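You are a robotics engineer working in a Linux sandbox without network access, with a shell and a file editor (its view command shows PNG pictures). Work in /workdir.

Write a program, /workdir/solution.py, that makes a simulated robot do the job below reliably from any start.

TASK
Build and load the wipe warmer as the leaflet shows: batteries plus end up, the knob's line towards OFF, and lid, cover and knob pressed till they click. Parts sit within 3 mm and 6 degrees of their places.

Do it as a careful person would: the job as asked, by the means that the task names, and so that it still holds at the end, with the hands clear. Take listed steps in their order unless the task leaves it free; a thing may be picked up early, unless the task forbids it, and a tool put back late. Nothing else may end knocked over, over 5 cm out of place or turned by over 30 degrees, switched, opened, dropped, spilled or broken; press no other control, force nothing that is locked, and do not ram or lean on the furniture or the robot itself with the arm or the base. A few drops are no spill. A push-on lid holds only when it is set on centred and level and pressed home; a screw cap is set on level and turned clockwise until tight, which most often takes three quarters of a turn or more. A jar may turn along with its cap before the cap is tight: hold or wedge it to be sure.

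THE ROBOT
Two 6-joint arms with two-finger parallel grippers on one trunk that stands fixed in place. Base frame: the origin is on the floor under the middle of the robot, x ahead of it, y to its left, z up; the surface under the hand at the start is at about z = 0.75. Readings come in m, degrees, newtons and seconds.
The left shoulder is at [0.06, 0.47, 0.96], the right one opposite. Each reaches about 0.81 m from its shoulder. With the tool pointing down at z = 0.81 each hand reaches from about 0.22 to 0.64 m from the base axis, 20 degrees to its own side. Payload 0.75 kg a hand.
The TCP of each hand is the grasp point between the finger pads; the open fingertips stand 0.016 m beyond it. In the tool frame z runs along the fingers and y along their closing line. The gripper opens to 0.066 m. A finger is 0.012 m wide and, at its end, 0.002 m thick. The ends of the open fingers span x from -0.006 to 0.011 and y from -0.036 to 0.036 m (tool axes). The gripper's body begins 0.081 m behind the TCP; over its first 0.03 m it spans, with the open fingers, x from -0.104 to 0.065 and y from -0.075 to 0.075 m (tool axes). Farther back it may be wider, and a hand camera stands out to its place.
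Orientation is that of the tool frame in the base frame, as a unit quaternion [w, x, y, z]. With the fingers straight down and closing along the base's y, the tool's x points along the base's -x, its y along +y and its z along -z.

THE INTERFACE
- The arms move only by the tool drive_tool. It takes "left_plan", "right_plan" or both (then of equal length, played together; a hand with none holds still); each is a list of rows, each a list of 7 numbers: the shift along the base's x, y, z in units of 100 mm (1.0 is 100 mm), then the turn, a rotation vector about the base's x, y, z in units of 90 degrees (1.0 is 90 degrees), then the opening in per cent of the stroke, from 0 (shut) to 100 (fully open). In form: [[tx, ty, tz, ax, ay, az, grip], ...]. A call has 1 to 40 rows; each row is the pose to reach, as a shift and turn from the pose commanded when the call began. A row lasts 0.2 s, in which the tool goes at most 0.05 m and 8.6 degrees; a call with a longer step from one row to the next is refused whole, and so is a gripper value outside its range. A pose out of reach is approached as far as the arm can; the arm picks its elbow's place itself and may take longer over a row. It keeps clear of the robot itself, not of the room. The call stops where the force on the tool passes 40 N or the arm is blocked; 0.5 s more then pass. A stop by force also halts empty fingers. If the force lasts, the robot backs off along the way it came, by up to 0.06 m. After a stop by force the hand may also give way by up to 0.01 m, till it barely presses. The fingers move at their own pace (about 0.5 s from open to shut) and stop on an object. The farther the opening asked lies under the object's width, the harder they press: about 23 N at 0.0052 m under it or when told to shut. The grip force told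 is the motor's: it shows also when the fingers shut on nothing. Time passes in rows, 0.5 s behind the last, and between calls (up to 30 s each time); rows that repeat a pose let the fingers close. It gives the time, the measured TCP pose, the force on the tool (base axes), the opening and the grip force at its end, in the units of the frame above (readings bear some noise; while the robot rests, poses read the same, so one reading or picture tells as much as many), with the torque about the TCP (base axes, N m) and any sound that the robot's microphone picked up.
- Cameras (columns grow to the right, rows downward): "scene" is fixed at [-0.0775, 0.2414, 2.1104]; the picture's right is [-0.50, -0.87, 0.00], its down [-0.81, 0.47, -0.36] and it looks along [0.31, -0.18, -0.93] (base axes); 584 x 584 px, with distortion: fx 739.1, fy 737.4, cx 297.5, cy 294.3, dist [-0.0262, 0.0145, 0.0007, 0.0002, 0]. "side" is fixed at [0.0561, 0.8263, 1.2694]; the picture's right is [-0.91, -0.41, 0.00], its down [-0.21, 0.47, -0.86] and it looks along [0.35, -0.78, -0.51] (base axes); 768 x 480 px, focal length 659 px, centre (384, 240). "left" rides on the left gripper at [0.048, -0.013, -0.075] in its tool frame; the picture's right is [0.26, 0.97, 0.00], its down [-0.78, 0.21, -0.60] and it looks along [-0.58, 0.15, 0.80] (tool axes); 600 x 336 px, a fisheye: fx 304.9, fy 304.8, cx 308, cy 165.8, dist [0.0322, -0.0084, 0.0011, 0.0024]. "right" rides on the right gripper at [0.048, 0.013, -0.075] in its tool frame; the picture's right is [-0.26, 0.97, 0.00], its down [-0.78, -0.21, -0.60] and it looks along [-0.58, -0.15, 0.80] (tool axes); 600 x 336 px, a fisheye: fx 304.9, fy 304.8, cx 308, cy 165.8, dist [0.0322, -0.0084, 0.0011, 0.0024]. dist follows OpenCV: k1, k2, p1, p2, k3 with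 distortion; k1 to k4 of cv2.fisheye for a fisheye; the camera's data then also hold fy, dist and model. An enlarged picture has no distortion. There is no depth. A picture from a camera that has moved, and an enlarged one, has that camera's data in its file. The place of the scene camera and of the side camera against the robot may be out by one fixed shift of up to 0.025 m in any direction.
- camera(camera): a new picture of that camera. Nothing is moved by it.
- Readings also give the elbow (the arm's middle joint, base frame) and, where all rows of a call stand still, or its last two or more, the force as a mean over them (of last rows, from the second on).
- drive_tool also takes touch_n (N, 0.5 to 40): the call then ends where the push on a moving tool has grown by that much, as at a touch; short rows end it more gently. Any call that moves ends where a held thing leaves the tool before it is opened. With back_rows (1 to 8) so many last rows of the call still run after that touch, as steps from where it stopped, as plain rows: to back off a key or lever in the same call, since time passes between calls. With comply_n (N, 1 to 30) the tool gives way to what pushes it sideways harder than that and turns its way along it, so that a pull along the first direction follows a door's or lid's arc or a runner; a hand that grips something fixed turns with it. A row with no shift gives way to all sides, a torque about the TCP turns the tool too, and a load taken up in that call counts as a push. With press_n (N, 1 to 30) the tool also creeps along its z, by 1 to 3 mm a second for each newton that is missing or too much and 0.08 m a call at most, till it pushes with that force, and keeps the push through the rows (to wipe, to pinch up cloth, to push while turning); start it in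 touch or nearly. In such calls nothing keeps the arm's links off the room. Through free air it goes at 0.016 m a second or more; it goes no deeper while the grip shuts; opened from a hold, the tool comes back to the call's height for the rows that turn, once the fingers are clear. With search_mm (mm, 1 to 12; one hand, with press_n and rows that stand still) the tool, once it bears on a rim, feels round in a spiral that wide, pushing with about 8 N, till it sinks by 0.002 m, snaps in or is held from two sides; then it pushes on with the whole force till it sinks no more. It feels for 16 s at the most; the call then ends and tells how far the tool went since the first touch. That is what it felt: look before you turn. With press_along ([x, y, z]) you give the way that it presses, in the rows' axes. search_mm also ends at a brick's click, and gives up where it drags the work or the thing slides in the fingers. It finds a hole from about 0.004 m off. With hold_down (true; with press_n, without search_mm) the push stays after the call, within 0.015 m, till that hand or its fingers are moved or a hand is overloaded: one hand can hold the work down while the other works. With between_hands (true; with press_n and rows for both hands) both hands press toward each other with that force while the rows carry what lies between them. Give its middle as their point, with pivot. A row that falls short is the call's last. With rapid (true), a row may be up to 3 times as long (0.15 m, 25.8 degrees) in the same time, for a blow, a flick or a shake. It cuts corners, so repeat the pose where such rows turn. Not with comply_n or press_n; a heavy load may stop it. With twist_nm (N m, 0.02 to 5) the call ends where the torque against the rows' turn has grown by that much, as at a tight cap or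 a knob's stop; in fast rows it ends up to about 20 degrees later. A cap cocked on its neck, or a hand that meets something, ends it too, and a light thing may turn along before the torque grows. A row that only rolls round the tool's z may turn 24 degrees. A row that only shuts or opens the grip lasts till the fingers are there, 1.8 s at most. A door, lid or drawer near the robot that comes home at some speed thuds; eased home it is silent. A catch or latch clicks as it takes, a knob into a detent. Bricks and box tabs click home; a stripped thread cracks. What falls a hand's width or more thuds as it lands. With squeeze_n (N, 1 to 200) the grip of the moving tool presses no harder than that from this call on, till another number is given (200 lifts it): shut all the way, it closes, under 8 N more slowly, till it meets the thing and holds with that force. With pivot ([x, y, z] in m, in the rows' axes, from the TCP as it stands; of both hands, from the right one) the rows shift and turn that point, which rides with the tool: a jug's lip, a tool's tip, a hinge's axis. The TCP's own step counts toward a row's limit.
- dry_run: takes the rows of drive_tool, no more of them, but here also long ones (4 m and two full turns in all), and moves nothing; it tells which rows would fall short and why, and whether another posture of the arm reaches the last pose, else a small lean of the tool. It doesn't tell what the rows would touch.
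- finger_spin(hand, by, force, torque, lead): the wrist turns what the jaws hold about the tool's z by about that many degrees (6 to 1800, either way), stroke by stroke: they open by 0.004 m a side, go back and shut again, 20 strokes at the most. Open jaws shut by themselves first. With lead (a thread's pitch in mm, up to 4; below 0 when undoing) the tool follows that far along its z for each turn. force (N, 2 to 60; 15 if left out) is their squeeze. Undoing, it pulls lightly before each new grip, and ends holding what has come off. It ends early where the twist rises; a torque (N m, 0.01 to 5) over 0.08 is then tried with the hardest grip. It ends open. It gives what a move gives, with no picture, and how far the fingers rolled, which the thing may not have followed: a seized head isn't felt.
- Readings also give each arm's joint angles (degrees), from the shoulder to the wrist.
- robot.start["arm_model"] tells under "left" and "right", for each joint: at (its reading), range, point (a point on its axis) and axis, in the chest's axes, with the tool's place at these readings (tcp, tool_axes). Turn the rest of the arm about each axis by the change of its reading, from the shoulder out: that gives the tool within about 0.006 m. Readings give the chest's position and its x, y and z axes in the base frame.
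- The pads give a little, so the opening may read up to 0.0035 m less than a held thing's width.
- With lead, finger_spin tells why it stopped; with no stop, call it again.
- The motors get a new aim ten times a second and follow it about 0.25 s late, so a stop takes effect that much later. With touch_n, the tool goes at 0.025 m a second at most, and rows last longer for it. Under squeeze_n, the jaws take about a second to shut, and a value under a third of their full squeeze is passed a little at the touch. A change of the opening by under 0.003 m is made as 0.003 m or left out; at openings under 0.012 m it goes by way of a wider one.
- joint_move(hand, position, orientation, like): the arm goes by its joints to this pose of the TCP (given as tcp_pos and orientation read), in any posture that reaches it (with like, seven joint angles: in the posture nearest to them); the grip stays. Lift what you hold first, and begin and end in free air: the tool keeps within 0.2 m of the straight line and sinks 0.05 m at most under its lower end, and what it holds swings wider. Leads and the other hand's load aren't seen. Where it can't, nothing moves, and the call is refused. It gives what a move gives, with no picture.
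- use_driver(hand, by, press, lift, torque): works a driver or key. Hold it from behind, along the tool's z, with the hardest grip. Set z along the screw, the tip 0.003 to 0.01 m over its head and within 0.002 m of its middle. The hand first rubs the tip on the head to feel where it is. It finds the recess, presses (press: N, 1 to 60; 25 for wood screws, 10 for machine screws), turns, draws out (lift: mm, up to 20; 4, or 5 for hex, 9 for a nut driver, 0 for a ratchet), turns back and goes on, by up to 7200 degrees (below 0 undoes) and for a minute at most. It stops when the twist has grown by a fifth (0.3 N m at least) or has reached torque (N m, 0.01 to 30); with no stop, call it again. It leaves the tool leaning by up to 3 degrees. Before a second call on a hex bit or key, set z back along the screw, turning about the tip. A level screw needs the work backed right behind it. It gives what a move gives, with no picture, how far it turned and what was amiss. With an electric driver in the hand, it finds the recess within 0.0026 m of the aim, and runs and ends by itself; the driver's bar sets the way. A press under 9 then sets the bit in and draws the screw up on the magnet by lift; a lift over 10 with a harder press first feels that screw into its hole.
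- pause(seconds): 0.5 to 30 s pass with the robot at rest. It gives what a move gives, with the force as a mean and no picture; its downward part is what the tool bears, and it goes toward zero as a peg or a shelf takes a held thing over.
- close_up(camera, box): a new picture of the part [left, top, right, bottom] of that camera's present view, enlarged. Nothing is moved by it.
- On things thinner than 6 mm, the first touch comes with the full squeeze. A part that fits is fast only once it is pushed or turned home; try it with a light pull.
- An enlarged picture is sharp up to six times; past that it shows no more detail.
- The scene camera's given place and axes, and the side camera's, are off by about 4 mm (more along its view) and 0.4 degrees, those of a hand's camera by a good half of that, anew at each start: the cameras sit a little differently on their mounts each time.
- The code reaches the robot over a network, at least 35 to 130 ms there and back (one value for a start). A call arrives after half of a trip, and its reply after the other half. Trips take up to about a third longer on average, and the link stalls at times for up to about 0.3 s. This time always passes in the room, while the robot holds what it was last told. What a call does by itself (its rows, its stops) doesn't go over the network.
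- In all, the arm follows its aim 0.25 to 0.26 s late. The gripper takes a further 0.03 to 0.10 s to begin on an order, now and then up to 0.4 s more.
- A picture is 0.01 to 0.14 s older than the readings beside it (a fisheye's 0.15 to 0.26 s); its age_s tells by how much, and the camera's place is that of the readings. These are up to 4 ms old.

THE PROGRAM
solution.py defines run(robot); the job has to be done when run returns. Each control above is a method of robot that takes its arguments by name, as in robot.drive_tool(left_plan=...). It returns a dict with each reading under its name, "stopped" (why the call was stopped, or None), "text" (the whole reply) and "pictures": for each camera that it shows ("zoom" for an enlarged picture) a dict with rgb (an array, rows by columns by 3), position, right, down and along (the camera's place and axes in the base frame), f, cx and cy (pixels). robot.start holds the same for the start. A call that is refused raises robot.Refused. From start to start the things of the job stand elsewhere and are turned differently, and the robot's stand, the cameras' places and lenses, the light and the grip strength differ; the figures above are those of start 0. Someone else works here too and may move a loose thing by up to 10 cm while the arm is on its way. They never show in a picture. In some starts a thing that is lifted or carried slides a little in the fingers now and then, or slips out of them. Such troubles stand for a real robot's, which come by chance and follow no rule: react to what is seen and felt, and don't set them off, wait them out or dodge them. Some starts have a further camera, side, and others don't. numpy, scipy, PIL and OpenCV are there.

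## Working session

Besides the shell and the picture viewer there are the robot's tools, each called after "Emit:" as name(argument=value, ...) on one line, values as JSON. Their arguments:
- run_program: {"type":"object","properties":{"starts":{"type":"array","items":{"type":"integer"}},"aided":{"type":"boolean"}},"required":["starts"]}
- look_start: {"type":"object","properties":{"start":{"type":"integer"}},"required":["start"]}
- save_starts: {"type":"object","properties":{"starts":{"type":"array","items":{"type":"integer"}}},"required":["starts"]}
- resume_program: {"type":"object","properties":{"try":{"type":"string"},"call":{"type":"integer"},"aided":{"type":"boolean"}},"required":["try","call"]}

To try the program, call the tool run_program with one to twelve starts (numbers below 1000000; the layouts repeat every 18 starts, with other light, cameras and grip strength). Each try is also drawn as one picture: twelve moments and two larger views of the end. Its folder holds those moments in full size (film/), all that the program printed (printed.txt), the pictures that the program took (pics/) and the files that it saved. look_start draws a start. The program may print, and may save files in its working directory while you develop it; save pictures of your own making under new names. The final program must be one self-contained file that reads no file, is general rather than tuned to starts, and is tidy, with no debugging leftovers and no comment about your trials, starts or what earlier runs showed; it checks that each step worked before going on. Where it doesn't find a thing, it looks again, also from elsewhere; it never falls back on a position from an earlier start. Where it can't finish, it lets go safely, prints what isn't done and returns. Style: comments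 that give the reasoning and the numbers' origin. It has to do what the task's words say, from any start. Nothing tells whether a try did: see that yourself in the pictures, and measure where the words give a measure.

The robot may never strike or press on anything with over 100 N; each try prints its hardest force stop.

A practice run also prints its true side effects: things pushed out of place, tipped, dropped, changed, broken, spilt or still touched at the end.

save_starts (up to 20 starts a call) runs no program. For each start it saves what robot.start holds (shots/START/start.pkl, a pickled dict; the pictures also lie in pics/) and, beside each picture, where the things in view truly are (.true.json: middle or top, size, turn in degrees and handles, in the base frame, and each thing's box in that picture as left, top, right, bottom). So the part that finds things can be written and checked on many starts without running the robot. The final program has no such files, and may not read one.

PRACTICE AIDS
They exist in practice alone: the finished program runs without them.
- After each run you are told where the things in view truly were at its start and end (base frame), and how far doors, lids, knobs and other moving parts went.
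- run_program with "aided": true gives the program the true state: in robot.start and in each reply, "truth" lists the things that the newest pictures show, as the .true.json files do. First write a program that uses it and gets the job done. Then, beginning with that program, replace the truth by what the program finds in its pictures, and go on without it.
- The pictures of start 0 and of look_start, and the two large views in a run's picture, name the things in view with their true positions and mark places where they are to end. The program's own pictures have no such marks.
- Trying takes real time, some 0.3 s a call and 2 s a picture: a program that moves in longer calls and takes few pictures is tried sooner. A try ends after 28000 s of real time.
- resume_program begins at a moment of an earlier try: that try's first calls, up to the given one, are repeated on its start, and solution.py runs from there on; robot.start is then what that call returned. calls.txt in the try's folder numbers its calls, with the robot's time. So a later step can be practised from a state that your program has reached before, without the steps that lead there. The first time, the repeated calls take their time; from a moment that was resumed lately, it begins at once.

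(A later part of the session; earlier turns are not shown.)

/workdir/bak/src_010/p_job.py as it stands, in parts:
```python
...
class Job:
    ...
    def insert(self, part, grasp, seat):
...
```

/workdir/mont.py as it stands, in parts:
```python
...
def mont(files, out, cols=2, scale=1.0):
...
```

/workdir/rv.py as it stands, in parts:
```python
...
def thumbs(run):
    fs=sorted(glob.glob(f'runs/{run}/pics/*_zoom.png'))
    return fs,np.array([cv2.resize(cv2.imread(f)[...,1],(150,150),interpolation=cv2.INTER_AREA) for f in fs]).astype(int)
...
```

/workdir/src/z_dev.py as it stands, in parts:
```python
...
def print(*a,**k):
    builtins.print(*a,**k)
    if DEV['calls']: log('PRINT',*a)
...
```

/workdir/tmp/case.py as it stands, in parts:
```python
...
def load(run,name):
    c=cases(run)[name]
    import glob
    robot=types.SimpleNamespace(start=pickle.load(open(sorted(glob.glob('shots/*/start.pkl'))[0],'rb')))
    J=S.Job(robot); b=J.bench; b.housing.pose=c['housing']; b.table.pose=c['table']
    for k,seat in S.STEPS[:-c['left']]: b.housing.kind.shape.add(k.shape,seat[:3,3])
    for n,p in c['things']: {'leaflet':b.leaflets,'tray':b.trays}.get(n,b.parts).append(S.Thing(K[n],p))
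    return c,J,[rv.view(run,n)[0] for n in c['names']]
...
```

```bash
cd /workdir; cat src/p_job.py src/z_dev.py
```

```text
# ----------------------------------------------------------------------------
# The job.
# ----------------------------------------------------------------------------

ATTEMPTS = 7          # for each step
EASY_COST = 2.5       # for a step that costs no more, sliding the housing is not thought about


class Job:
    def __init__(self, robot):
        self.arms = [Arm(robot, "left"), Arm(robot, "right")]
        self.bench = Bench(robot)
        self.steps = STEPS            # those still to do
        self.transfer = None          # the latest attempt at the present step

    def park(self, but=None):
        """Take the arms out of the way. A stop of either changes the commanded poses of both."""
        adrift = any(arm.adrift for arm in self.arms)
        for arm in self.arms:
            if arm is not but or adrift:
                arm.park(self.bench.clear)
        for arm in self.arms if adrift else ():
            arm.go_to_rest()

    def let_go(self):
        """Free the hands from whatever they are at, and take them away."""
        for arm in self.arms:
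            for _ in range(3):
                try:
                    if arm.opening == 0 and not arm.parked:
                        arm.release(20)
                    arm.park(self.bench.clear)
                    break
                except Trouble as trouble:
                    print(f"While withdrawing the {arm.side} hand: {trouble}")

    def calibrate(self, attempt):
        bench = self.bench
        in_scene = bench.find_large_things(sigma_z=10)
        if not in_scene:
            self.hunt_for_housing()
        before = bench.housing.pose
        calibration = Calibration(bench, self.arms)
        for arm in self.arms:
            calibration.measure(arm)
            self.park()
        by_hands = bench.housing.pose
        dev(None, 'calibrated', None, calibration.worst, self.arms[0].offsets, self.arms[1].offsets, between(before, by_hands))  #DEV
        # All this holds only if the housing stood still meanwhile.
        if calibration.worst > 8 + 2 * attempt or in_scene and not bench.housing_shows_at(before, 0.7):
            raise Trouble("the views of the housing do not agree")
        error = by_hands[:3, 3] - before[:3, 3] if in_scene else np.zeros(3)
        bench.scene_error += error
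        bench.housing.pose, bench.table.pose[2, 3] = by_hands, by_hands[2, 3]
        for thing in bench.leaflets + bench.trays:
            thing.pose = levelled(shift(*error) @ thing.pose, bench.level)

    # -- Finding things ------------------------------------------------------

    def missing(self):
        kinds = [kind for kind, _ in self.steps]
        for part in self.bench.parts:
            kinds.remove(part.kind)
        return kinds

    def hand_views(self, place):
        """Views of a place from three sides, by the nearer hand."""
        bench = self.bench
        target = np.append(place[:2], bench.level + 35)
        arm = min(self.arms, key=lambda arm: norm(target - arm.chain.shoulder))
        self.park(but=arm)
        arm.opening, views = FULL_OPENING, []
        for sway in (-22, 0, 22):
            pose = viewpoint(arm, target, 220, sway=sway)
            pose = (arm.raised(pose, bench.clear + 20) or [pose])[0]
            if room(pose, FULL_OPENING, bench.obstacles()) > 15:
                arm.travel(pose, bench.clear + 20)
                views.append(arm.look())
        return views

    def hunt_for_housing(self):
        """The scene does not show the housing, so the hands look for it, where it was and then all over."""
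        bench, kind = self.bench, self.bench.housing.kind
        places = [bench.table.pose[:3, 3] + (x, y, 0) for y in (0, -200, 200) for x in (-120, 80)]
        for place in [bench.housing.pose[:3, 3]] + places:
            # Each view is judged alone, for before the calibration they do not agree.
            finds = [(kind, fit) for view in self.hand_views(place)
                     for fit in hunt([view], kind, place, 150, ()) if fit.support > 200]
            for found in strongest(finds, [kind], 0.7):
                bench.housing.pose = levelled(found.pose, bench.level)
                self.park()
                return
        raise Trouble("the housing was not found")

    def likely_places(self, kind):
        """Where a missing part may be: where it was lost, in the housing, on the trays, or anywhere."""
        bench = self.bench
        if self.transfer:
            yield self.transfer.last_place
        yield from (thing.pose[:3, 3] for thing in [bench.housing] + bench.trays)
        self.park()
        fits = []
        for x, y in product((-130, 150), (0, -380, 380)):
            middle = bench.table.pose[:3, 3] + (x, y, 0)
            view = bench.scene(middle, 260)
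            for lying in (np.eye(4),) + kind.toppled:
                fits += search(view, kind, middle, (220, 220), bench.obstacles(), 3, lying)
        yield from (thing.pose[:3, 3] for thing in strongest([(kind, fit) for fit in fits], [kind] * 4, 0.4))

    def find_parts(self, distrust):
        """Find the parts on the trays. After a failure those that are due may lie askew, so they are hunted for."""
        bench, kind = self.bench, self.steps[0][0]
        bench.parts = []
        wanted, finds = self.missing(), []
        self.park()
        for tray in bench.trays:
            finds += bench.find_parts(bench.scene(tray.pose[:3, 3], 230), tray.pose[:3, 3], wanted)
        found = strongest(finds, wanted, 0.72)
        bench.parts = [part for part in found if not (distrust and part.kind is kind)]
        dev(None, 'found', None, [k.name for k in self.missing()], min((f.score for k, f in finds if any(f.pose is p.pose for p in bench.parts)), default=0), len(bench.trays), len(bench.leaflets))  #DEV
        dev(None, 'loose', None, loose(self.steps[0][0]))  #DEV
        if kind in self.missing():
            leads = [part.pose[:3, 3] for part in found if part not in bench.parts]
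            bench.parts += [Thing(kind, bench.on_ground(part), True) for part in self.hunt_for(kind, leads)]

    def hunt_for(self, kind, leads):
        """Look at place after place, until the missing parts of this kind show beyond doubt."""
        bench, finds = self.bench, []
        wanted = [kind] * self.missing().count(kind)
        known = bench.parts + [Thing(done, bench.housing.pose @ seat) for done, seat in STEPS[:-len(self.steps)]]
        for place in chain(leads, self.likely_places(kind)):
            views, middle = self.hand_views(place), np.append(place[:2], bench.level)
            mark = len(finds)  #DEV
            finds += [(kind, fit) for fit in hunt(views, kind, middle, 150, bench.obstacles(bench.table, *bench.trays))
                      if not any(map(Thing(kind, fit.pose).coincides, known))]
            save_case(views, kind, middle, bench, self.steps, finds[mark:])  #DEV
            if len(strongest(finds, wanted, 0.8)) == len(wanted):
                break
        return strongest(finds, wanted, 0.65)

    # -- The steps -----------------------------------------------------------

    def choose(self, whim):
        """The part and the grasp for the next step; the housing is slid first where that pays."""
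        bench, kind = self.bench, self.steps[0][0]
        for slides_left in (4, 3, 2, 1, 0):
            bench.housing.pose = levelled(bench.housing.pose, bench.level)
            ahead = choices_ahead(bench, self.arms, self.steps)
            if not ahead or ahead[0].part.kind is not kind:
                raise Trouble(f"no {kind.name} was found")
            # The lid covers the housing's walls, so before it goes on all later steps count.
            costs = [choices.least(bench.housing.pose[None])[0] for choices in (ahead if kind is LID else ahead[:1])]
            plan = slides_left and max(costs) > EASY_COST and plan_slide(bench, self.arms, ahead, whim)
            if not plan:
                break
            dev(None, '== slide', None, plan[0].arm.side, apply(plan[0].pose, TIP), 180 - tilt_of(plan[0].pose), between(bench.housing.pose, plan[1][-1]))  #DEV
            self.park(but=plan[0].arm)
            slide_housing(bench, *plan)
        grasp = ahead[0].best(bench.housing.pose, whim)
        dev(None, '=====', None, kind.name, grasp.arm.side, grasp.cost, 180 - tilt_of(grasp.pose), grasp.width)  #DEV
        if np.isinf(grasp.cost):
            raise Trouble(f"neither arm can bring the {kind.name} to its place")
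        return ahead[0].part, grasp

    def stand_up(self, part, seat):
        for _ in range(4):
            if tilt_of(part.pose) > 45:
                grasp, place = plan_righting(self.bench, self.arms, part)
                dev(None, '== right', None, grasp.arm.side, grasp.cost, 180 - tilt_of(grasp.pose), place[:3, 3], tilt_of(place))  #DEV
                self.transfer = Transfer(self.bench, part, grasp, seat)
                self.park(but=grasp.arm)
                if self.transfer.approach():
                    self.transfer.shift_to(place)

    def step(self, attempt):
        bench, (kind, seat) = self.bench, self.steps[0]
        # A fallen part may cover many of the housing's edges; where it was a moment ago, fewer will do.
        if attempt and not (bench.find_large_things(sigma_z=1.5) or bench.housing_shows_at(bench.housing.pose, 0.45)):
            self.hunt_for_housing()
        if attempt or kind in self.missing():
            self.find_parts(distrust=attempt > 0)
        if self.transfer and self.transfer.lodged():
            self.park(but=self.transfer.arm)
            self.transfer.come_back()
        else:
            for part in bench.parts:
                if part.kind is kind and kind.toppled:
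                    self.stand_up(part, seat)
            for _ in range(3):
                self.transfer = Transfer(bench, *self.choose(max(0, attempt - 1)), seat)
                self.park(but=self.transfer.arm)
                if self.transfer.approach():
                    break
            self.transfer.bring()
        self.transfer.finish()
        bench.parts = [part for part in bench.parts if part is not self.transfer.part]
        bench.housing.kind.shape.add(kind.shape, seat[:3, 3], 1.0 if kind.clicks else 0.4)
        self.steps, self.transfer = self.steps[1:], None

    def persist(self, title, action):
        """Try until the action works; after a failure the hands withdraw and everything is looked at anew."""
        for attempt in range(ATTEMPTS):
            try:
                action(attempt)
                return True
            except Exception as trouble:      # a refused call or a degenerate fit must not leave a hand stuck either
                if not isinstance(trouble, Trouble): print(__import__('traceback').format_exc())  #DEV
                print(f"{title}, attempt {attempt + 1}: {trouble}")
                self.let_go()
        return False

    def do(self):
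        for arm in self.arms:
            arm.go_to_rest()
        going = self.persist("Calibration", self.calibrate)
        while going and self.steps:
            going = self.persist(self.steps[0][0].name.capitalize(), self.step)
        self.let_go()
        if self.steps:
            print("Not done, these are not in:", ", ".join(kind.name for kind, _ in self.steps))
        else:
            print("The wipe warmer is built and loaded.")


def run(robot):
    robot = Spy(robot)  #DEV
    Job(robot).do()
    finale(robot)  #DEV


import pickle, time, builtins
np.set_printoptions(precision=1, suppress=True, linewidth=250, legacy='1.25') if np.__version__>='2' else np.set_printoptions(precision=1, suppress=True, linewidth=250)
NM={'warmer housing':HOUSING,'heater plate':HEATER,'twin tub':TUB,'wipe stack':STACK,'press plate':PLATE,'warmer lid':LID,'battery':BATTERY,'battery cover':COVER,'heat knob':KNOB,'parts tray':TRAY,'wipe warmer leaflet':LEAFLET}
DEV={'n':0,'t':0,'truth':{},'calls':0,'pics':0,'t0':time.time()}
def log(*a): builtins.print(*a,file=open('log.txt','a'))
def print(*a,**k):
    builtins.print(*a,**k)
    if DEV['calls']: log('PRINT',*a)
def tpose(t): return flat(t['centre'][0]*1e3,t['centre'][1]*1e3,t['foot_top_z'][0]*1e3,t['yaw'])@shift(y=-96*('leaflet' in t['name']))
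class Spy:
    def __init__(s,r): s.r=r; s.start=r.start; s.Refused=r.Refused
    def __getattr__(s,name):
        def call(**kw):
            if name=='drive_tool' and 'open' in DEV:
                k,o=DEV.pop('open')
                for row in list(kw.values())[0][k:]: row[6]=float(min(100,o))
            r=getattr(s.r,name)(**kw); DEV['calls']+=1; DEV['t']=r.get('t',DEV['t']); DEV['pics']+=name in('close_up','camera')
            if r.get('truth'): DEV['truth']=r['truth']
            extra=[x for x in r['text'].split('\n') if x and not x.startswith(('left_','right_','left joints','right joints','chest','t:','head pan','stops so far'))]
            if extra and name not in('close_up','camera'): log('   !!',DEV['calls'],extra)
            return r
        return call
def truth(kind):
    T=DEV['truth']; H=[t for t in T if t['name']=='warmer housing']; P=[t for t in T if NM.get(t['name']) is kind]
    if not H or not P: return ''
    if kind is HOUSING: return 'T%s %s %s'%(H[0]['centre'],H[0]['yaw'],H[0]['tilt'])
    out=[np.r_[(inv(tpose(H[0]))@tpose(t))[:3,3],wrap(t['yaw']-H[0]['yaw']),t['tilt']] for t in P]
    return 'T'+' '.join(str(o) for o in out if norm(o[:2])<130)
def dev(view,tag,items,*info):
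    name=''
    if view is not None:
        DEV['n']+=1; name='v%03d'%DEV['n']
        im=view.rgb[...,::-1].copy(); im[view.free==0,0]=90
        for s,p in items:
            for q in Edges(view,s,p).pixel: cv2.circle(im,tuple((q*16).astype(int)),10,(0,0,255),-1,cv2.LINE_AA,4)
        cv2.putText(im,name+tag,(5,20),0,.6,(0,255,255),2); cv2.imwrite(f'{name}_{tag}.jpg',im)
        pickle.dump((name,tag,DEV['calls'],view.pose,cv2.imencode('.png',view.free)[1],[p for s,p in items]),open('views.pkl','ab'))
    log(' '.join(' '.join(['c%d'%DEV['calls'],'%.0fs'%DEV['t'],name,tag]+[('%.2f'%v if isinstance(v,(float,np.floating)) else str(v)) for v in info]).split()))
def finale(robot):
    robot.close_up(camera='scene',box=[146,146,438,438]); log('real',time.time()-DEV['t0'])
DROP=0.0
import os
RNG=np.random.default_rng(int(''.join(c for c in os.path.basename(os.getcwd()) if c.isdigit()) or 0)); DROPPED=set()
def maybe_drop(tr):
    key=tuple(tr.seat[:3,3])
    if key in DROPPED: return
    DROPPED.add(key)
    if RNG.random()<DROP: DEV['drop']=True
_send=Arm.send
def send(arm,aims):
    if not DEV.pop('drop',0): return _send(arm,aims)
    k=int(RNG.integers(0,min(37,len(aims)-1))); DEV['open']=(k,(arm.width+7)/.66)
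    _send(arm,aims[:k+3]); arm.grip(0); log('DROPPED at row',k,'of',len(aims))
    raise Trouble('injected drop')
Arm.send=send
def loose(kind):
    return [(np.array(t['centre'])*1e3,t['yaw'],t['tilt']) for t in DEV['truth'] if NM.get(t['name']) is kind]
def save_case(views,kind,middle,bench,steps,finds):
    top=sorted(finds,key=lambda f:-f[1].score)[:3]; names=[]
    for i,view in enumerate(views):
        dev(view,'hunt',[(k.shape,f.pose) for k,f in top[:1]],*([middle[:2],[(round(f.score,2),round(f.support),apply(f.pose,k.shape.middle),round(tilt_of(f.pose))) for k,f in top]] if i==0 else [])); names.append('v%03d'%DEV['n'])
    pickle.dump(dict(names=names,kind=kind.name,middle=middle,left=len(steps),housing=bench.housing.pose,table=bench.table.pose,
        things=[(t.kind.name,t.pose) for t in bench.leaflets+bench.trays+bench.parts],truth=DEV['truth']),open('cases.pkl','ab'))
TOPPLE=0
if TOPPLE:
    STEPS=STEPS[7:]
    def maybe_drop(tr):
        key=tuple(tr.seat[:3,3])
        if key in DROPPED: return
        DROPPED.add(key); arm=tr.arm
        if tr.kind is BATTERY:
            a=RNG.random()*6.28; arm.go(moved(arm.tool,np.array([0,0,-10,32*np.cos(a),32*np.sin(a),0])))
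        arm.grip(66); raise Trouble('injected drop')
```

```bash
cd /workdir; grep -n "joint_move" runs/029_start162/calls.txt; awk '$2>330 && $2<680' runs/029_start162/calls.txt | awk '{printf "%s:%s:%s ", $1,$2,substr($4,1,1)}'; echo; ls runs/029_start162/pics | grep png | sed -n 50,110p | tr '\n' ' '; ls runs/029_start162/film
```

```text
1:1 1.9 s joint_move
2:2 4.0 s joint_move
272:272 710.1 s joint_move
273:273 711.0 s joint_move
133:330.1:d 134:332.3:d 135:333.7:d 136:335.1:d 137:335.1:c 138:342.8:d 139:349.0:d 140:349.0:c 141:352.1:d 142:352.1:c 143:353.3:d 144:355.5:d 145:361.5:d 146:361.5:c 147:364.4:d 148:364.4:c 149:366.0:d 150:367.4:d 151:369.3:d 152:370.9:d 153:372.3:d 154:374.0:d 155:375.8:d 156:377.4:d 157:378.6:d 158:378.6:c 159:386.7:d 160:386.8:c 161:389.8:d 162:390.0:c 163:391.6:d 164:393.8:d 165:400.0:d 166:400.1:c 167:409.1:d 168:409.1:c 169:417.1:d 170:419.3:d 171:420.9:d 172:422.2:d 173:424.3:d 174:426.0:d 175:427.8:d 176:429.0:d 177:429.0:c 178:448.9:d 179:457.5:d 180:457.6:c 181:460.6:d 182:460.6:c 183:462.6:d 184:464.4:d 185:464.4:c 186:466.6:d 187:466.7:c 188:468.7:d 189:468.8:c 190:471.0:d 191:471.1:c 192:473.3:d 193:473.3:c 194:475.9:d 195:475.9:c 196:477.9:d 197:477.9:c 198:479.9:d 199:479.9:c 200:481.2:d 201:481.2:c 202:483.0:d 203:483.1:c 204:486.2:d 205:487.8:d 206:488.8:d 207:489.8:d 208:490.9:d 209:491.0:c 210:495.9:d 211:497.4:d 212:497.6:c 213:507.4:c 214:511.3:c 215:512.9:d 216:519.0:d 217:524.6:d 218:524.7:c 219:526.7:d 220:526.7:c 221:528.9:d 222:529.0:c 223:566.1:d 224:571.5:d 225:578.7:d 226:578.8:c 227:581.0:c 228:590.0:d 229:595.2:d 230:595.2:c 231:597.4:d 232:597.5:c 233:599.7:d 234:599.7:c 235:626.6:d 236:633.2:d 237:633.3:c 238:637.2:d 239:638.5:d 240:639.9:d 241:640.0:c 242:642.2:d 243:643.5:d 244:649.3:d 245:650.7:d 246:650.7:c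 247:653.0:d 248:653.0:c 249:655.1:d 250:655.2:c 251:657.6:d 252:657.7:c 253:660.0:d 254:660.1:c 255:662.1:d 256:662.1:c 257:664.4:d 258:664.4:c 259:666.8:d 260:666.9:c 261:669.3:d 262:670.7:d 263:671.9:d 264:674.4:d 265:675.6:d 266:675.6:c 
187_zoom.png 190_zoom.png 192_zoom.png 196_zoom.png 199_zoom.png 208_zoom.png 212_zoom.png 214_zoom.png 217_zoom.png 219_zoom.png 221_zoom.png 223_zoom.png 226_zoom.png 228_zoom.png 230_zoom.png 232_zoom.png 234_zoom.png 236_zoom.png 242_zoom.png 245_zoom.png 246_zoom.png 248_zoom.png 252_zoom.png 254_zoom.png 256_zoom.png 261_zoom.png 262_zoom.png 265_zoom.png 268_zoom.png 270_zoom.png 274_zoom.png 278_zoom.png 283_zoom.png 285_zoom.png 287_zoom.png 289_zoom.png 291_zoom.png 293_zoom.png 295_zoom.png 298_zoom.png 304_zoom.png 308_zoom.png 309_zoom.png 313_zoom.png 314_zoom.png 316_zoom.png 318_zoom.png 320_zoom.png 323_zoom.png 325_zoom.png 329_zoom.png 331_zoom.png 339_zoom.png 349_zoom.png 351_zoom.png 353_zoom.png 357_zoom.png 359_zoom.png 373_zoom.png 376_zoom.png 378_zoom.png 00_0s.png
01_33s.png
02_60s.png
03_99s.png
04_164s.png
05_213s.png
06_288s.png
07_361s.png
08_473s.png
09_633s.png
10_784s.png
11_958s.png
```

```bash
cd /workdir; cat src/k_plan.py; sed -n 1,60p solution.py
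```

```text
# ----------------------------------------------------------------------------
# Choosing the arm and the grasp. The housing stands at the edge of both arms'
# reach, and a tool that leans outwards reaches farther. A gripped part squares
# itself to the pads, so at the seat the tool can lean only about the fingers'
# closing line. To pick a far part up it may also cant a little across that line.
# ----------------------------------------------------------------------------

LEANS = np.arange(-50, 51, 2.5)
LEAN_COSTS = (LEANS / 14) ** 2
CANTS = np.array([0, -3, 3, -6, 6, -9, 9])
CANTED = np.array([shift(*PADS) @ turn(x=cant) @ shift(*-PADS) for cant in CANTS])


@dataclass
class Grasp:
    arm: Arm
    pose: np.ndarray      # the tool in the part's frame
    width: float
    cost: float
    twist: float = 0.0    # the part's turn against its seat; its symmetry makes that the same


def cramp(spare):
    """The cost of little spare room."""
    return np.where(spare > 0, np.maximum(0, 1 - spare / 8) ** 2, np.inf)


def picking_strain(arm, tools):
    """The cost of picking up with each cant of these tool poses, which are a little over the grasp for the way in."""
    return arm.chain.strain(shift(z=10) @ tools[..., None, :, :] @ CANTED) + (CANTS / 2.5) ** 2


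class Choices:
    """All the grasps of a part, with what they cost where it lies and at its seat."""

    def __init__(self, bench, arms, part, seat, assembly):
        kind = part.kind
        self.arms, self.part = arms, part
        self.grips = np.array([(direction + flip, width) for direction, width in kind.grips for flip in (0, 180)])
        self.poses = np.array([[grasp_pose(kind.tips * UP, direction, lean) for lean in LEANS]
                               for direction in self.grips[:, 0]])
        self.over_seat = seat @ shift(z=kind.mouth + 4) @ self.poses
        self.at_seat = LEAN_COSTS + cramp(np.array([
            room(seat @ shift(z=kind.drop) @ poses, width + 2 * PARTING_GAP, [(assembly, np.eye(4))])
            for poses, width in zip(self.poses, self.grips[:, 1])]))
        at_part = cramp(np.array([
            room(part.pose @ poses, min(FULL_OPENING, width + 2 * FINGER_GAP), bench.obstacles(part))
            for poses, width in zip(self.poses, self.grips[:, 1])]))
        self.twists = self.grips[:, None, 0] - self.grips[:, 0]
        same = np.abs(wrap(self.twists, kind.symmetry)) < 1
        # By arm, grip at the seat, grip where the part lies, and lean.
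        self.picking = np.array([
            np.where(same[..., None], picking_strain(arm, part.pose @ self.poses).min(-1) + at_part, np.inf)
            for arm in arms])

    def costs(self, housings):
        """Cost of the whole step, by pose of the housing, arm, grip at the seat, and lean."""
        costs = np.tile(self.picking.min(2) + self.at_seat, (len(housings), 1, 1, 1))
        for side, arm in enumerate(self.arms):
            possible = np.isfinite(costs[0, side])
            costs[:, side, possible] += arm.chain.strain(housings[:, None] @ self.over_seat[possible])
        return costs

    def least(self, housings):
        """The least cost for each pose of the housing, worked out in batches to spare memory."""
        batches = np.array_split(housings, len(housings) // 200 + 1)
        return np.concatenate([self.costs(batch).min((1, 2, 3)) for batch in batches])

    def best(self, housing, whim):
        """The best grasp. After a failure some whim, in units of cost, brings up another one."""
        costs = self.costs(housing[None])[0]
        chance = whim * np.random.default_rng(whim).random(costs.shape)
        side, at_seat, lean = np.unravel_index((costs + chance).argmin(), costs.shape)
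        at_part = self.picking[side, at_seat, :, lean].argmin()
        return Grasp(self.arms[side], self.poses[at_part, lean], self.grips[at_part, 1],
                     costs[side, at_seat, lean], self.twists[at_seat, at_part])


def choices_ahead(bench, arms, steps):
    """The choices for each of these steps whose part has been found; the easier of two twins goes first."""
    assembly, parts, ahead = copy.deepcopy(bench.housing.kind.shape), list(bench.parts), []
    for kind, seat in steps:
        twins = [Choices(bench, arms, part, seat, assembly) for part in parts if part.kind is kind]
        if twins:
            ahead.append(min(twins, key=lambda choices: choices.least(bench.housing.pose[None])[0]))
            parts.remove(ahead[-1].part)
        assembly.add(kind.shape, seat[:3, 3])
    return ahead


def plan_righting(bench, arms, part):
    """A grasp of a toppled part, and a free place on a tray to stand it on.

    The hand leans one way to take it and the other way to set it down. If it
    can't get at the part so, the place is one to lay it on from which it can.
    """
    kind, others = part.kind, bench.obstacles(part)
    width = kind.grips[0][1]
    poses = np.array([grasp_pose(kind.tips * UP, flip, lean) for flip in (0, 180) for lean in range(-110, 111, 10)])
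    spots = np.array([apply(tray.pose, (x, y, TRAY_FLOOR)) for tray in bench.trays
                      for x in range(-80, 81, 40) for y in range(-90, 91, 45)]).reshape(-1, 3)
    for shape, pose in bench.obstacles(part, bench.table, *bench.trays):
        spots = spots[shape.distance(apply(inv(pose), spots)) > 55]
    standing = [flat(*spot, yaw) for spot in spots for yaw in range(0, 360, 30)]
    lying = [place @ kind.toppled[0] for place in standing]
    if not standing:
        raise Trouble(f"there is no room to stand the {kind.name} up")

    def costs(places):
        """By place, arm and grasp."""
        return np.array([[arm.chain.strain(shift(z=10) @ tools) for arm in arms]
                         + 3 * cramp(room(tools, width + 2 * FINGER_GAP, others)) + 5 * (1 + tools[:, 2, 2])
                         for tools in np.array(places)[:, None] @ poses])

    taking, up, down = costs([part.pose]), costs(standing), costs(lying)
    afterwards = 4 + (down + up.min(0)).min((1, 2))
    ways = norm(np.array(standing + lying)[:, :3, 3] - part.pose[:3, 3]) / 300
    total = taking + np.concatenate([up, down + afterwards[:, None, None]]) + ways[:, None, None]
    place, side, grasp = np.unravel_index(total.argmin(), total.shape)
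    if np.isinf(total.min()):
        raise Trouble(f"neither arm can stand the {kind.name} up")
    return Grasp(arms[side], poses[grasp], width, total.min()), (standing + lying)[place]


# ----------------------------------------------------------------------------
# Where leaning is not enough, the housing is slid nearer. It is too heavy to
# lift, so it goes along the table, between the trays.
# ----------------------------------------------------------------------------

SLIDE_STEP = np.array([10.0, 10.0, 5.0])       # of the grid of x, y and yaw
SLIDE_COST = 5.0                               # for each taking hold of the housing
SLIDE_LAG = 20.0                               # degrees that the housing may trail a turning hand
FRICTION_RADIUS = 115.0                        # the housing bears on its corners


def handholds(to_come):
    """The grips for sliding the housing: fingertips' spot, closing direction, width and lever.

    The lever is the twist that the grip can give, divided by the 8 N that
    sliding takes. On a wall it is short, for twisting pries the fingers open.
    """
    holds = [((CONTROL_X, 20, RIM_Z + 1.5), 0, 36.0, 45.0)] if COVER in to_come else []
    if LID in to_come:
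        wall = 8.4 if TUB in to_come else 11.4    # once the tub is in, its wall is gripped too
        holds += [((CAVITY_X + x, side * (58 - wall / 2), 53), 90, wall, 25.0)
                  for x in (-WELL_X, WELL_X) for side in (-1, 1)]
        holds += [((wall / 2 - 113, 0, 53), 0, wall, 25.0)]
    return holds


def lever_needed(poses, moves, spot):
    """The twist, over the sliding force, with which a grip at the spot has to guide these small moves."""
    arm = poses[:, :2, :3] @ spot
    swing = moves[:, 2] * RAD * FRICTION_RADIUS
    moment = FRICTION_RADIUS * swing - (arm[:, 0] * moves[:, 1] - arm[:, 1] * moves[:, 0])
    return np.abs(moment) / np.hypot(norm(moves[:, :2]), swing)


def free_places(bench):
    """Grid cells, poses and tightness of the housing's possible places; the first is its present one.

    The table's edge is not looked for: the housing keeps within the ground
    that the trays and the housing itself prove to be table.
    """
    cells = np.mgrid[-20:21, -16:17, -30:31].reshape(3, -1).T
    cells = cells[np.argsort(norm(cells))]
    housing = bench.housing.pose
    turns = np.array([flat(*housing[:3, 3], yaw_of(housing) + k * SLIDE_STEP[2]) for k in range(-30, 31)])
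    poses = turns[cells[:, 2] + 30]
    poses[:, :2, 3] += cells[:, :2] * SLIDE_STEP[:2]

    def footprint(shape, step):
        return np.insert(outline(*shape.size[:2], 0, step)[0], 2, 5, axis=1)

    def corners(thing):
        return np.array([(x, y, 0) for x in (-0.5, 0.5) for y in (-0.5, 0.5)]) * thing.kind.shape.size

    def placed(points):
        return points @ np.swapaxes(poses[:, :3, :3], 1, 2) + poses[:, None, :3, 3]

    ground = np.vstack([apply(thing.pose, corners(thing)) for thing in bench.trays + [bench.housing]])
    borders = ConvexHull(ground[:, :2]).equations
    spare = 20 - (placed(corners(bench.housing))[..., :2] @ borders[:, :2].T + borders[:, 2]).max((1, 2))
    cells, poses, spare = cells[spare > 0], poses[spare > 0], spare[spare > 0]
    rim = placed(np.vstack([corners(bench.housing), footprint(HOUSING.shape, 25)]))
    free = np.ones(len(cells), bool)
    for thing in bench.leaflets + bench.trays + bench.parts:
        level = levelled(thing.pose, 0)
        extent = apply(inv(level) @ thing.pose, thing.kind.shape.edges[:, :3])[:, :2]
        own = apply(inv(level), rim)[..., :2]
        gap = norm(own - np.clip(own, extent.min(0), extent.max(0))).min(1)
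        free[1:] &= gap[1:] >= np.clip(gap[0], 1, 10)
        spare = np.minimum(spare, gap)
    return cells[free], poses[free], 1 - np.minimum(spare[free], 25) / 25


def plan_slide(bench, arms, ahead, whim):
    """The grasp and the housing's poses for the first stretch of the most useful slide, if any is worth it.

    The graph has one layer of places for the housing left alone and one for each grasp.
    """
    cells, poses, tight = free_places(bench)
    to_come = [choices.part.kind for choices in ahead]
    # From the last step backwards: what the rest of the job costs at each place, later slides allowed.
    later = 0.0
    for k in reversed(range(len(ahead))):
        rest = np.minimum(ahead[k].least(poses), 60) + later
        later = np.minimum(rest, rest.min() + 4 * SLIDE_COST) if handholds(to_come[k:]) else rest
    a, b = cKDTree(cells).query_pairs(2.3, output_type="ndarray").T
    moves = (cells[b] - cells[a]) * SLIDE_STEP
    lengths = norm(moves / (80, 80, 20)) * (1 + tight[a] + tight[b])
    grasps, links, count, chance = [None], [], len(cells), np.random.default_rng(whim)
    for spot, direction, width, lever in handholds(to_come):
        guided = lever_needed(poses[a], moves, spot) < lever
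        for arm, flip, lean in product(arms, (0, 180), (-30, -15, 0, 15, 30)):
            before, pose, after = (grasp_pose(spot, direction + flip + lag, lean) for lag in (-SLIDE_LAG, 0, SLIDE_LAG))
            if room(shift(z=2) @ poses[0] @ pose, width + 2 * FINGER_GAP, bench.obstacles()) < 0:
                continue
            reached = np.isfinite(arm.chain.strain(poses[:, None] @ shift(z=15) @ [before, after]).sum(1))
            layer, kept, ends = count * len(grasps), guided & reached[a] & reached[b], np.flatnonzero(reached)
            grasps.append(Grasp(arm, pose, width, SLIDE_COST + (lean / 25) ** 2 + whim * chance.random()))
            links += [(lengths[kept], layer + a[kept], layer + b[kept]),
                      (np.full(len(ends), grasps[-1].cost / 2), ends, layer + ends)]
    if not links:
        return None
    costs, starts, ends = map(np.concatenate, zip(*links))
    graph = coo_matrix((costs, (starts, ends)), shape=(count * len(grasps),) * 2)
    way, previous = dijkstra(graph, directed=False, indices=0, return_predecessors=True)
    node, stretch = (rest + way[:count] + tight).argmin(), []
    while node > 0:
        stretch = [node] + stretch if node >= count else []
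        node = previous[node]
    return (grasps[stretch[0] // count], poses[np.array(stretch[1:]) % count]) if stretch else None
"""Build and load the wipe warmer in the leaflet's order.

The parts fit their holes with about 1 mm of play, while the arms lie several
millimetres and degrees from where they are read. So the work is led by sight:

1. The scene camera finds the housing, the trays and the parts, by fitting
   models of their edges to its pictures.
2. Each hand looks at the housing from four postures, which calibrates its arm.
3. For each part an arm and a grasp are chosen. If its seat is out of easy
   reach, the housing is first slid nearer.
4. The part is looked at, gripped and brought over its hole. There one picture
   shows both; it is lined up, set in by feel, and pressed until it is down
   or is heard to click. A last look checks that it sits.

A check that fails raises Trouble. Then the hands withdraw, everything is
looked for anew, and the step is tried again.
"""

import copy
from dataclasses import dataclass, replace
from itertools import chain, product

import cv2
import numpy as np
from scipy.optimize import least_squares
from scipy.sparse import coo_matrix
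from scipy.sparse.csgraph import dijkstra
from scipy.spatial import ConvexHull, cKDTree
from scipy.spatial.transform import Rotation

# ----------------------------------------------------------------------------
# Poses. Lengths are in mm, angles in degrees, poses are 4 x 4 matrices.
# ----------------------------------------------------------------------------

RAD = np.pi / 180
UP = np.array([0.0, 0.0, 1.0])


def shift(x=0.0, y=0.0, z=0.0):
    pose = np.eye(4)
    pose[:3, 3] = x, y, z
    return pose


def turn(x=0.0, y=0.0, z=0.0):
    """The turn by this rotation vector."""
    pose = np.eye(4)
    pose[:3, :3] = cv2.Rodrigues(np.array([x, y, z], float) * RAD)[0]
    return pose


def flat(x, y, z, yaw):
    """The pose of a thing that stands level."""
    return shift(x, y, z) @ turn(z=yaw)


def levelled(pose, z):
    return flat(*pose[:2, 3], z, yaw_of(pose))
```

```bash
cd /workdir; awk '$2>660 && $2<800' runs/029_start162/calls.txt | awk '{printf "%s:%s:%s ", $1,$2,substr($4,1,1)}'; echo; ls runs/029_start162/pics | grep png | tr '\n' ' '; echo; grep -c close_up runs/029_start162/calls.txt; cat runs/029_start162/pics/246_zoom.json | head -c 800; cat mont.py
```

```text
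254:660.1:c 255:662.1:d 256:662.1:c 257:664.4:d 258:664.4:c 259:666.8:d 260:666.9:c 261:669.3:d 262:670.7:d 263:671.9:d 264:674.4:d 265:675.6:d 266:675.6:c 267:681.4:d 268:687.6:d 269:695.6:d 270:695.6:c 271:705.3:c 272:710.1:j 273:711.0:j 274:711.0:c 275:712.7:c 276:720.0:d 277:720.1:c 278:722.1:d 279:722.1:c 280:724.1:d 281:724.2:c 282:744.5:d 283:744.5:c 284:747.5:d 285:747.6:c 286:748.8:d 287:751.0:d 288:756.6:d 289:756.6:c 290:759.3:d 291:759.4:c 292:761.9:d 293:763.2:d 294:764.6:d 295:766.0:d 296:767.3:d 297:769.5:d 298:771.1:d 299:771.1:c 300:773.6:d 301:775.2:d 302:776.8:d 303:778.3:d 304:779.3:d 305:781.3:d 306:782.6:d 307:783.8:d 308:783.9:c 309:789.3:d 310:789.3:c 311:792.4:d 312:792.4:c 313:794.0:d 314:796.2:d 315:799.6:d 316:799.6:c 
000_left.png 000_right.png 000_scene.png 000_side.png 003_zoom.png 004_zoom.png 008_zoom.png 011_zoom.png 013_zoom.png 016_zoom.png 021_zoom.png 024_zoom.png 026_zoom.png 029_zoom.png 032_zoom.png 033_zoom.png 034_zoom.png 038_zoom.png 041_zoom.png 042_zoom.png 044_zoom.png 045_zoom.png 049_zoom.png 051_zoom.png 053_zoom.png 056_zoom.png 058_zoom.png 063_zoom.png 065_zoom.png 085_zoom.png 088_zoom.png 090_zoom.png 095_zoom.png 097_zoom.png 113_zoom.png 116_zoom.png 118_zoom.png 123_zoom.png 125_zoom.png 139_zoom.png 141_zoom.png 145_zoom.png 149_zoom.png 151_zoom.png 164_zoom.png 168_zoom.png 170_zoom.png 175_zoom.png 177_zoom.png 187_zoom.png 190_zoom.png 192_zoom.png 196_zoom.png 199_zoom.png 208_zoom.png 212_zoom.png 214_zoom.png 217_zoom.png 219_zoom.png 221_zoom.png 223_zoom.png 226_zoom.png 228_zoom.png 230_zoom.png 232_zoom.png 234_zoom.png 236_zoom.png 242_zoom.png 245_zoom.png 246_zoom.png 248_zoom.png 252_zoom.png 254_zoom.png 256_zoom.png 261_zoom.png 262_zoom.png 265_zoom.png 268_zoom.png 270_zoom.png 274_zoom.png 278_zoom.png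 283_zoom.png 285_zoom.png 287_zoom.png 289_zoom.png 291_zoom.png 293_zoom.png 295_zoom.png 298_zoom.png 304_zoom.png 308_zoom.png 309_zoom.png 313_zoom.png 314_zoom.png 316_zoom.png 318_zoom.png 320_zoom.png 323_zoom.png 325_zoom.png 329_zoom.png 331_zoom.png 339_zoom.png 349_zoom.png 351_zoom.png 353_zoom.png 357_zoom.png 359_zoom.png 373_zoom.png 376_zoom.png 378_zoom.png 382_zoom.png 384_zoom.png 399_zoom.png 402_zoom.png 405_zoom.png 409_zoom.png 411_zoom.png 417_zoom.png 426_zoom.png 428_zoom.png 432_zoom.png 437_zoom.png 439_zoom.png 443_zoom.png 445_zoom.png 447_zoom.png 454_zoom.png 
123
{"position": [-0.1158, 0.1262, 2.1117], "right": [-0.2621, -0.965, 0.0], "down": [-0.9042, 0.2456, -0.3495], "along": [0.3373, -0.0916, -0.9369], "f": 1864.2, "cx": 365.5, "cy": 383.4, "age_s": 0.032}import sys, cv2, numpy as np
def mont(files, out, cols=2, scale=1.0):
    ims=[cv2.imread(f) if isinstance(f,str) else f for f in files]
    ims=[cv2.resize(i,None,fx=scale,fy=scale,interpolation=cv2.INTER_AREA if scale<1 else cv2.INTER_CUBIC) for i in ims]
    h=max(i.shape[0] for i in ims); w=max(i.shape[1] for i in ims)
    rows=(len(ims)+cols-1)//cols
    M=np.zeros((rows*h,cols*w,3),np.uint8)
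    for k,i in enumerate(ims):
        r,c=divmod(k,cols); M[r*h:r*h+i.shape[0],c*w:c*w+i.shape[1]]=i
    cv2.imwrite(out,M)
if __name__=='__main__':
    mont(sys.argv[4:],sys.argv[1],int(sys.argv[2]),float(sys.argv[3]))
```

```bash
cd /workdir; cat > tmp/bycall.py <<'E'
import sys,glob,cv2,json
sys.path.insert(0,'/workdir')
from mont import mont
d=sys.argv[1]; lo,hi=int(sys.argv[2]),int(sys.argv[3])
calls=[l.split() for l in open(d+'/calls.txt') if 'close_up' in l]
pics=sorted(glob.glob(d+'/pics/*_zoom.png'))
assert len(calls)==len(pics),(len(calls),len(pics))
ims=[]
for c,p in zip(calls,pics):
    if lo<=int(c[0])<=hi:
        im=cv2.imread(p); s=520/im.shape[1]
        if im.shape[0]*s>260: s=260/im.shape[0]
        im=cv2.resize(im,None,fx=s,fy=s,interpolation=cv2.INTER_AREA)
        cv2.putText(im,f'c{c[0]} {c[1]}s',(4,16),0,.55,(0,255,255),2); ims.append(im)
        print(c[0],p[-12:],json.load(open(p[:-3]+'json'))['position'])
mont(ims,sys.argv[4],3,1.0)
E
python3 tmp/bycall.py runs/029_start162 177 229 tmp/s162a.png; python3 tmp/bycall.py runs/029_start162 230 283 tmp/s162b.png
```

```text
177 208_zoom.png [0.3669, -0.0444, 0.9618]
180 212_zoom.png [0.4617, 0.0087, 0.9708]
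182 214_zoom.png [0.4608, 0.0075, 0.9123]
185 217_zoom.png [0.4631, -0.0051, 0.9097]
187 219_zoom.png [0.458, -0.0159, 0.9102]
189 221_zoom.png [0.4406, -0.0289, 0.9103]
191 223_zoom.png [0.442, -0.0299, 0.9102]
193 226_zoom.png [0.4419, -0.0317, 0.9102]
195 228_zoom.png [0.4408, -0.0303, 0.9107]
197 230_zoom.png [0.4425, -0.0307, 0.9106]
199 232_zoom.png [0.4419, -0.0291, 0.9109]
201 234_zoom.png [0.4411, -0.0289, 0.9108]
203 236_zoom.png [0.4401, -0.0295, 0.9108]
209 242_zoom.png [0.5935, 0.0672, 0.9277]
212 245_zoom.png [-0.1158, 0.1262, 2.1117]
213 246_zoom.png [-0.1158, 0.1262, 2.1117]
214 248_zoom.png [-0.1158, 0.1262, 2.1117]
218 252_zoom.png [0.2687, 0.001, 0.9869]
220 254_zoom.png [0.3395, -0.0466, 1.0036]
222 256_zoom.png [0.4013, -0.1015, 0.9845]
226 261_zoom.png [-0.1158, 0.1262, 2.1117]
227 262_zoom.png [-0.1158, 0.1262, 2.1117]
230 265_zoom.png [0.3924, -0.1587, 0.989]
232 268_zoom.png [0.4369, -0.2286, 1.0054]
234 270_zoom.png [0.4823, -0.2981, 0.9885]
237 274_zoom.png [0.4423, -0.0241, 0.9549]
241 278_zoom.png [0.4428, -0.0223, 0.8914]
246 283_zoom.png [0.4388, -0.0281, 0.8941]
248 285_zoom.png [0.4246, -0.03, 0.8934]
250 287_zoom.png [0.4081, -0.0357, 0.8932]
252 289_zoom.png [0.3865, -0.0491, 0.8927]
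254 291_zoom.png [0.3725, -0.0532, 0.8933]
256 293_zoom.png [0.3487, -0.0572, 0.8929]
258 295_zoom.png [0.3288, -0.0724, 0.8927]
260 298_zoom.png [0.3079, -0.0926, 0.8927]
266 304_zoom.png [0.3092, -0.0898, 0.957]
270 308_zoom.png [-0.1158, 0.1262, 2.1117]
271 309_zoom.png [-0.1158, 0.1262, 2.1117]
274 313_zoom.png [-0.1158, 0.1262, 2.1117]
275 314_zoom.png [-0.1158, 0.1262, 2.1117]
277 316_zoom.png [0.3912, -0.1576, 0.9927]
279 318_zoom.png [0.4353, -0.2265, 1.0084]
281 320_zoom.png [0.4826, -0.2968, 0.991]
283 323_zoom.png [0.404, -0.1975, 0.9208]
```

View /workdir/tmp/s162a.png

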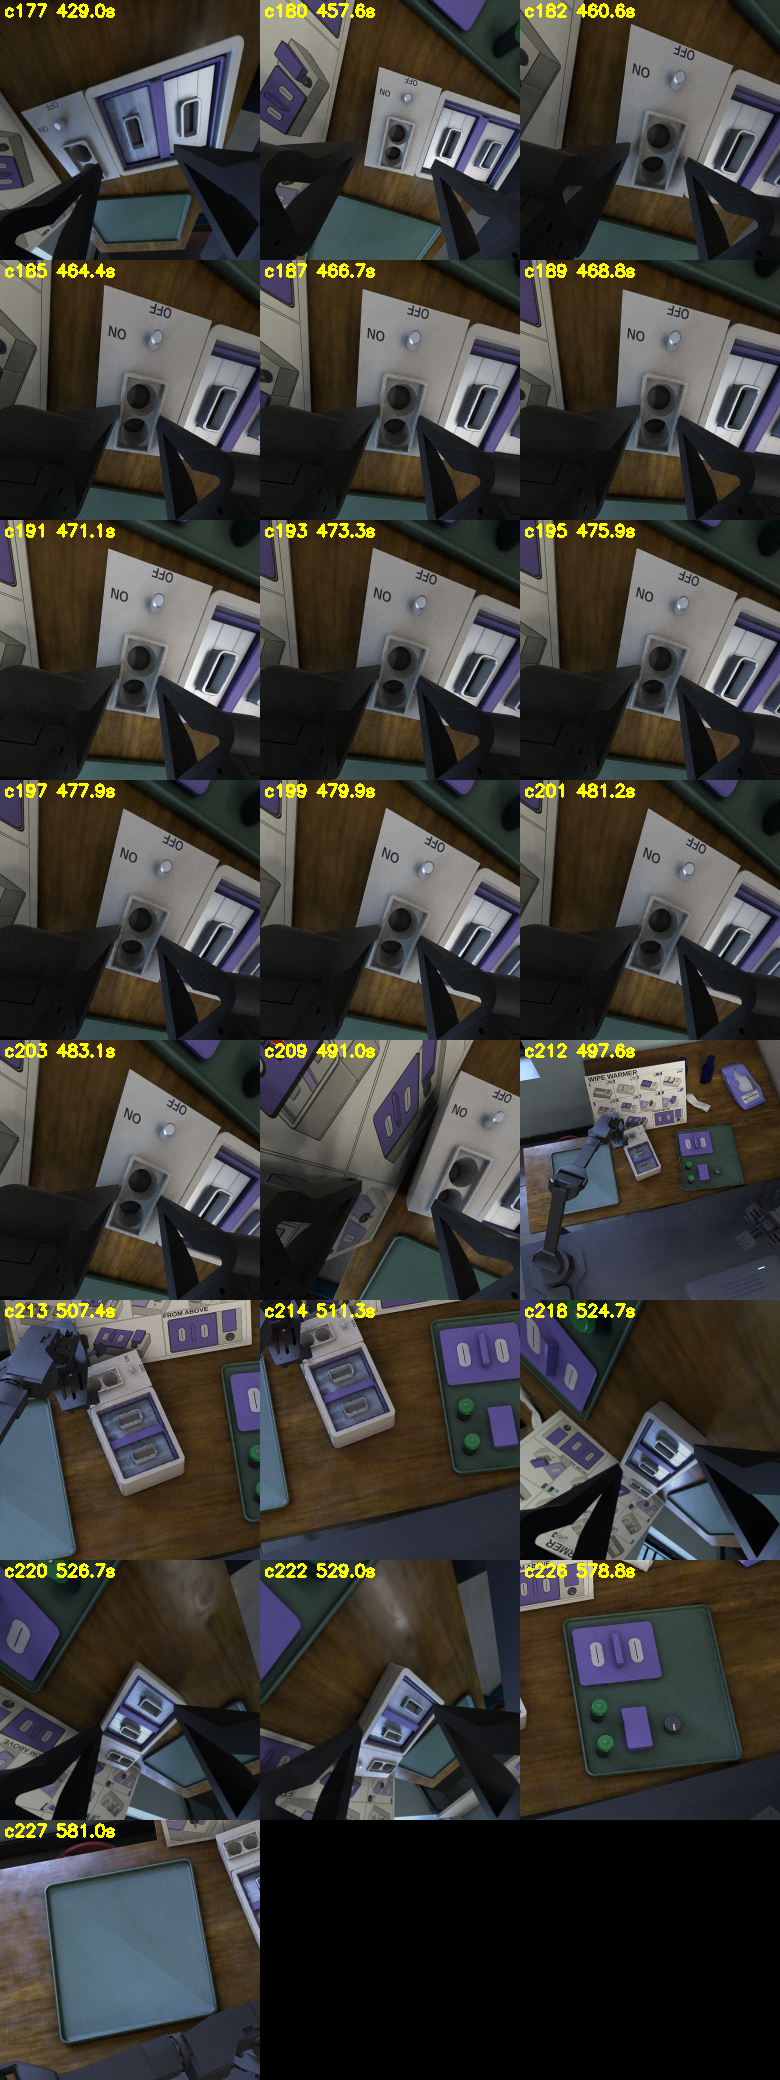

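View /workdir/tmp/s162b.png

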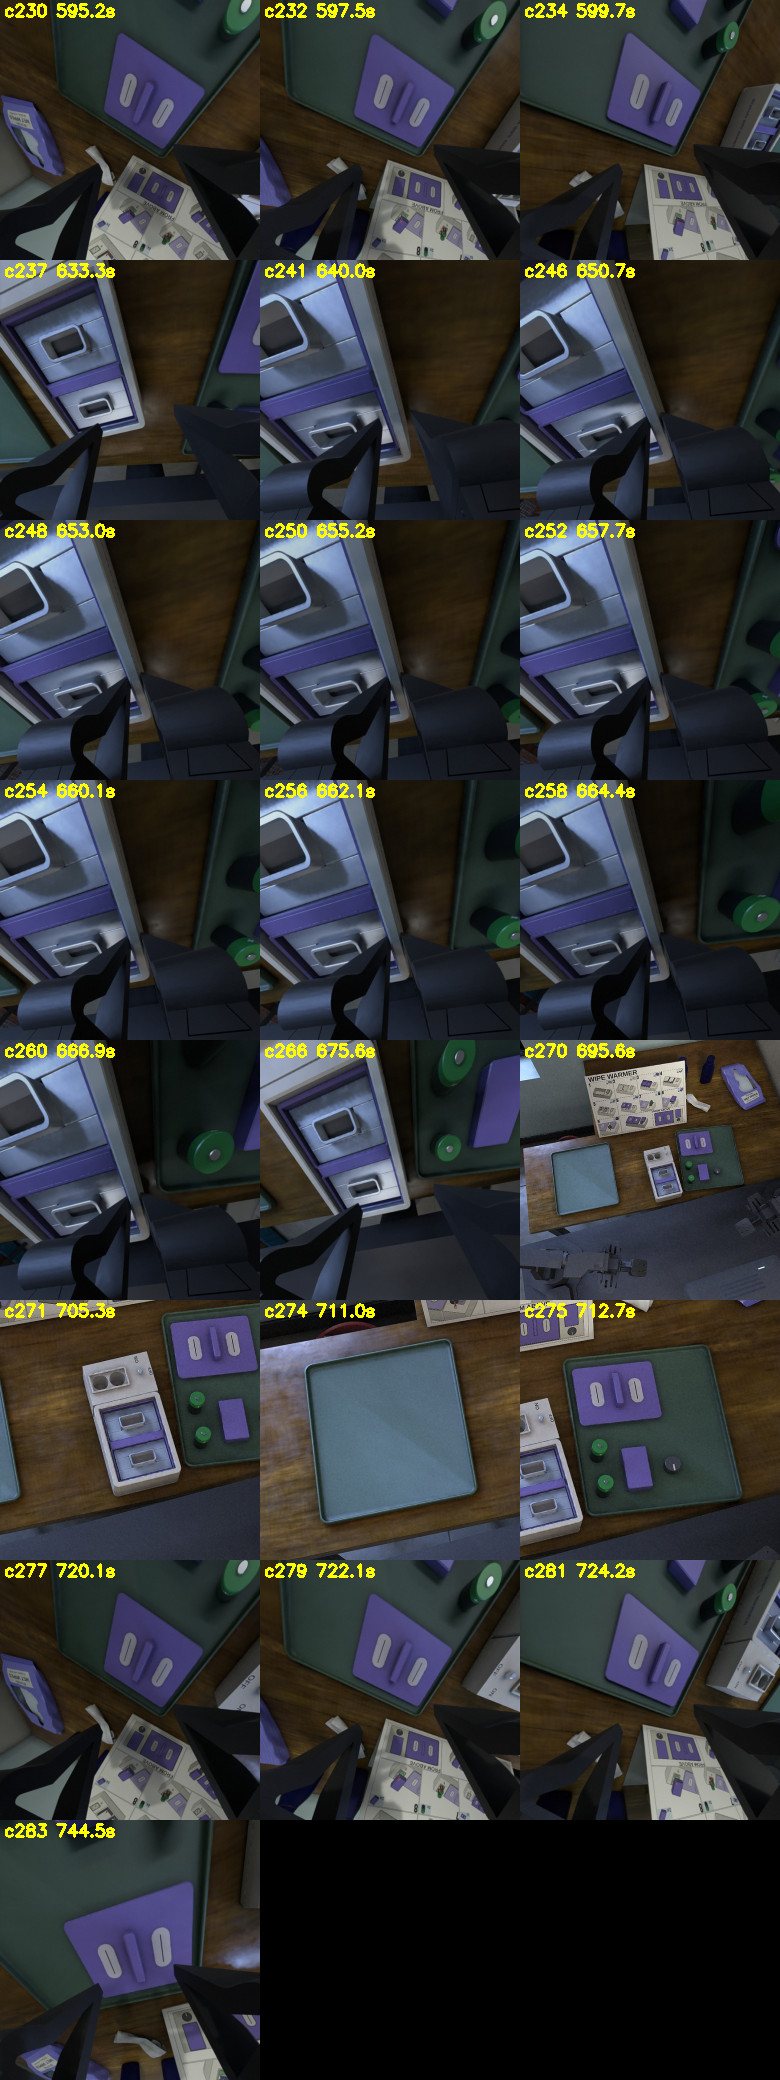

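```bash
cd /workdir; cat > solution.py <<'E'
def run(robot):
    for line in robot.start["text"].splitlines():
        if not line.startswith(("right", "chest")):
            print(line[:400])
    print("stopped:", robot.start.get("stopped"), [k for k in robot.start if not k.startswith(("left", "right"))])
E
```

```text
(no output)
```

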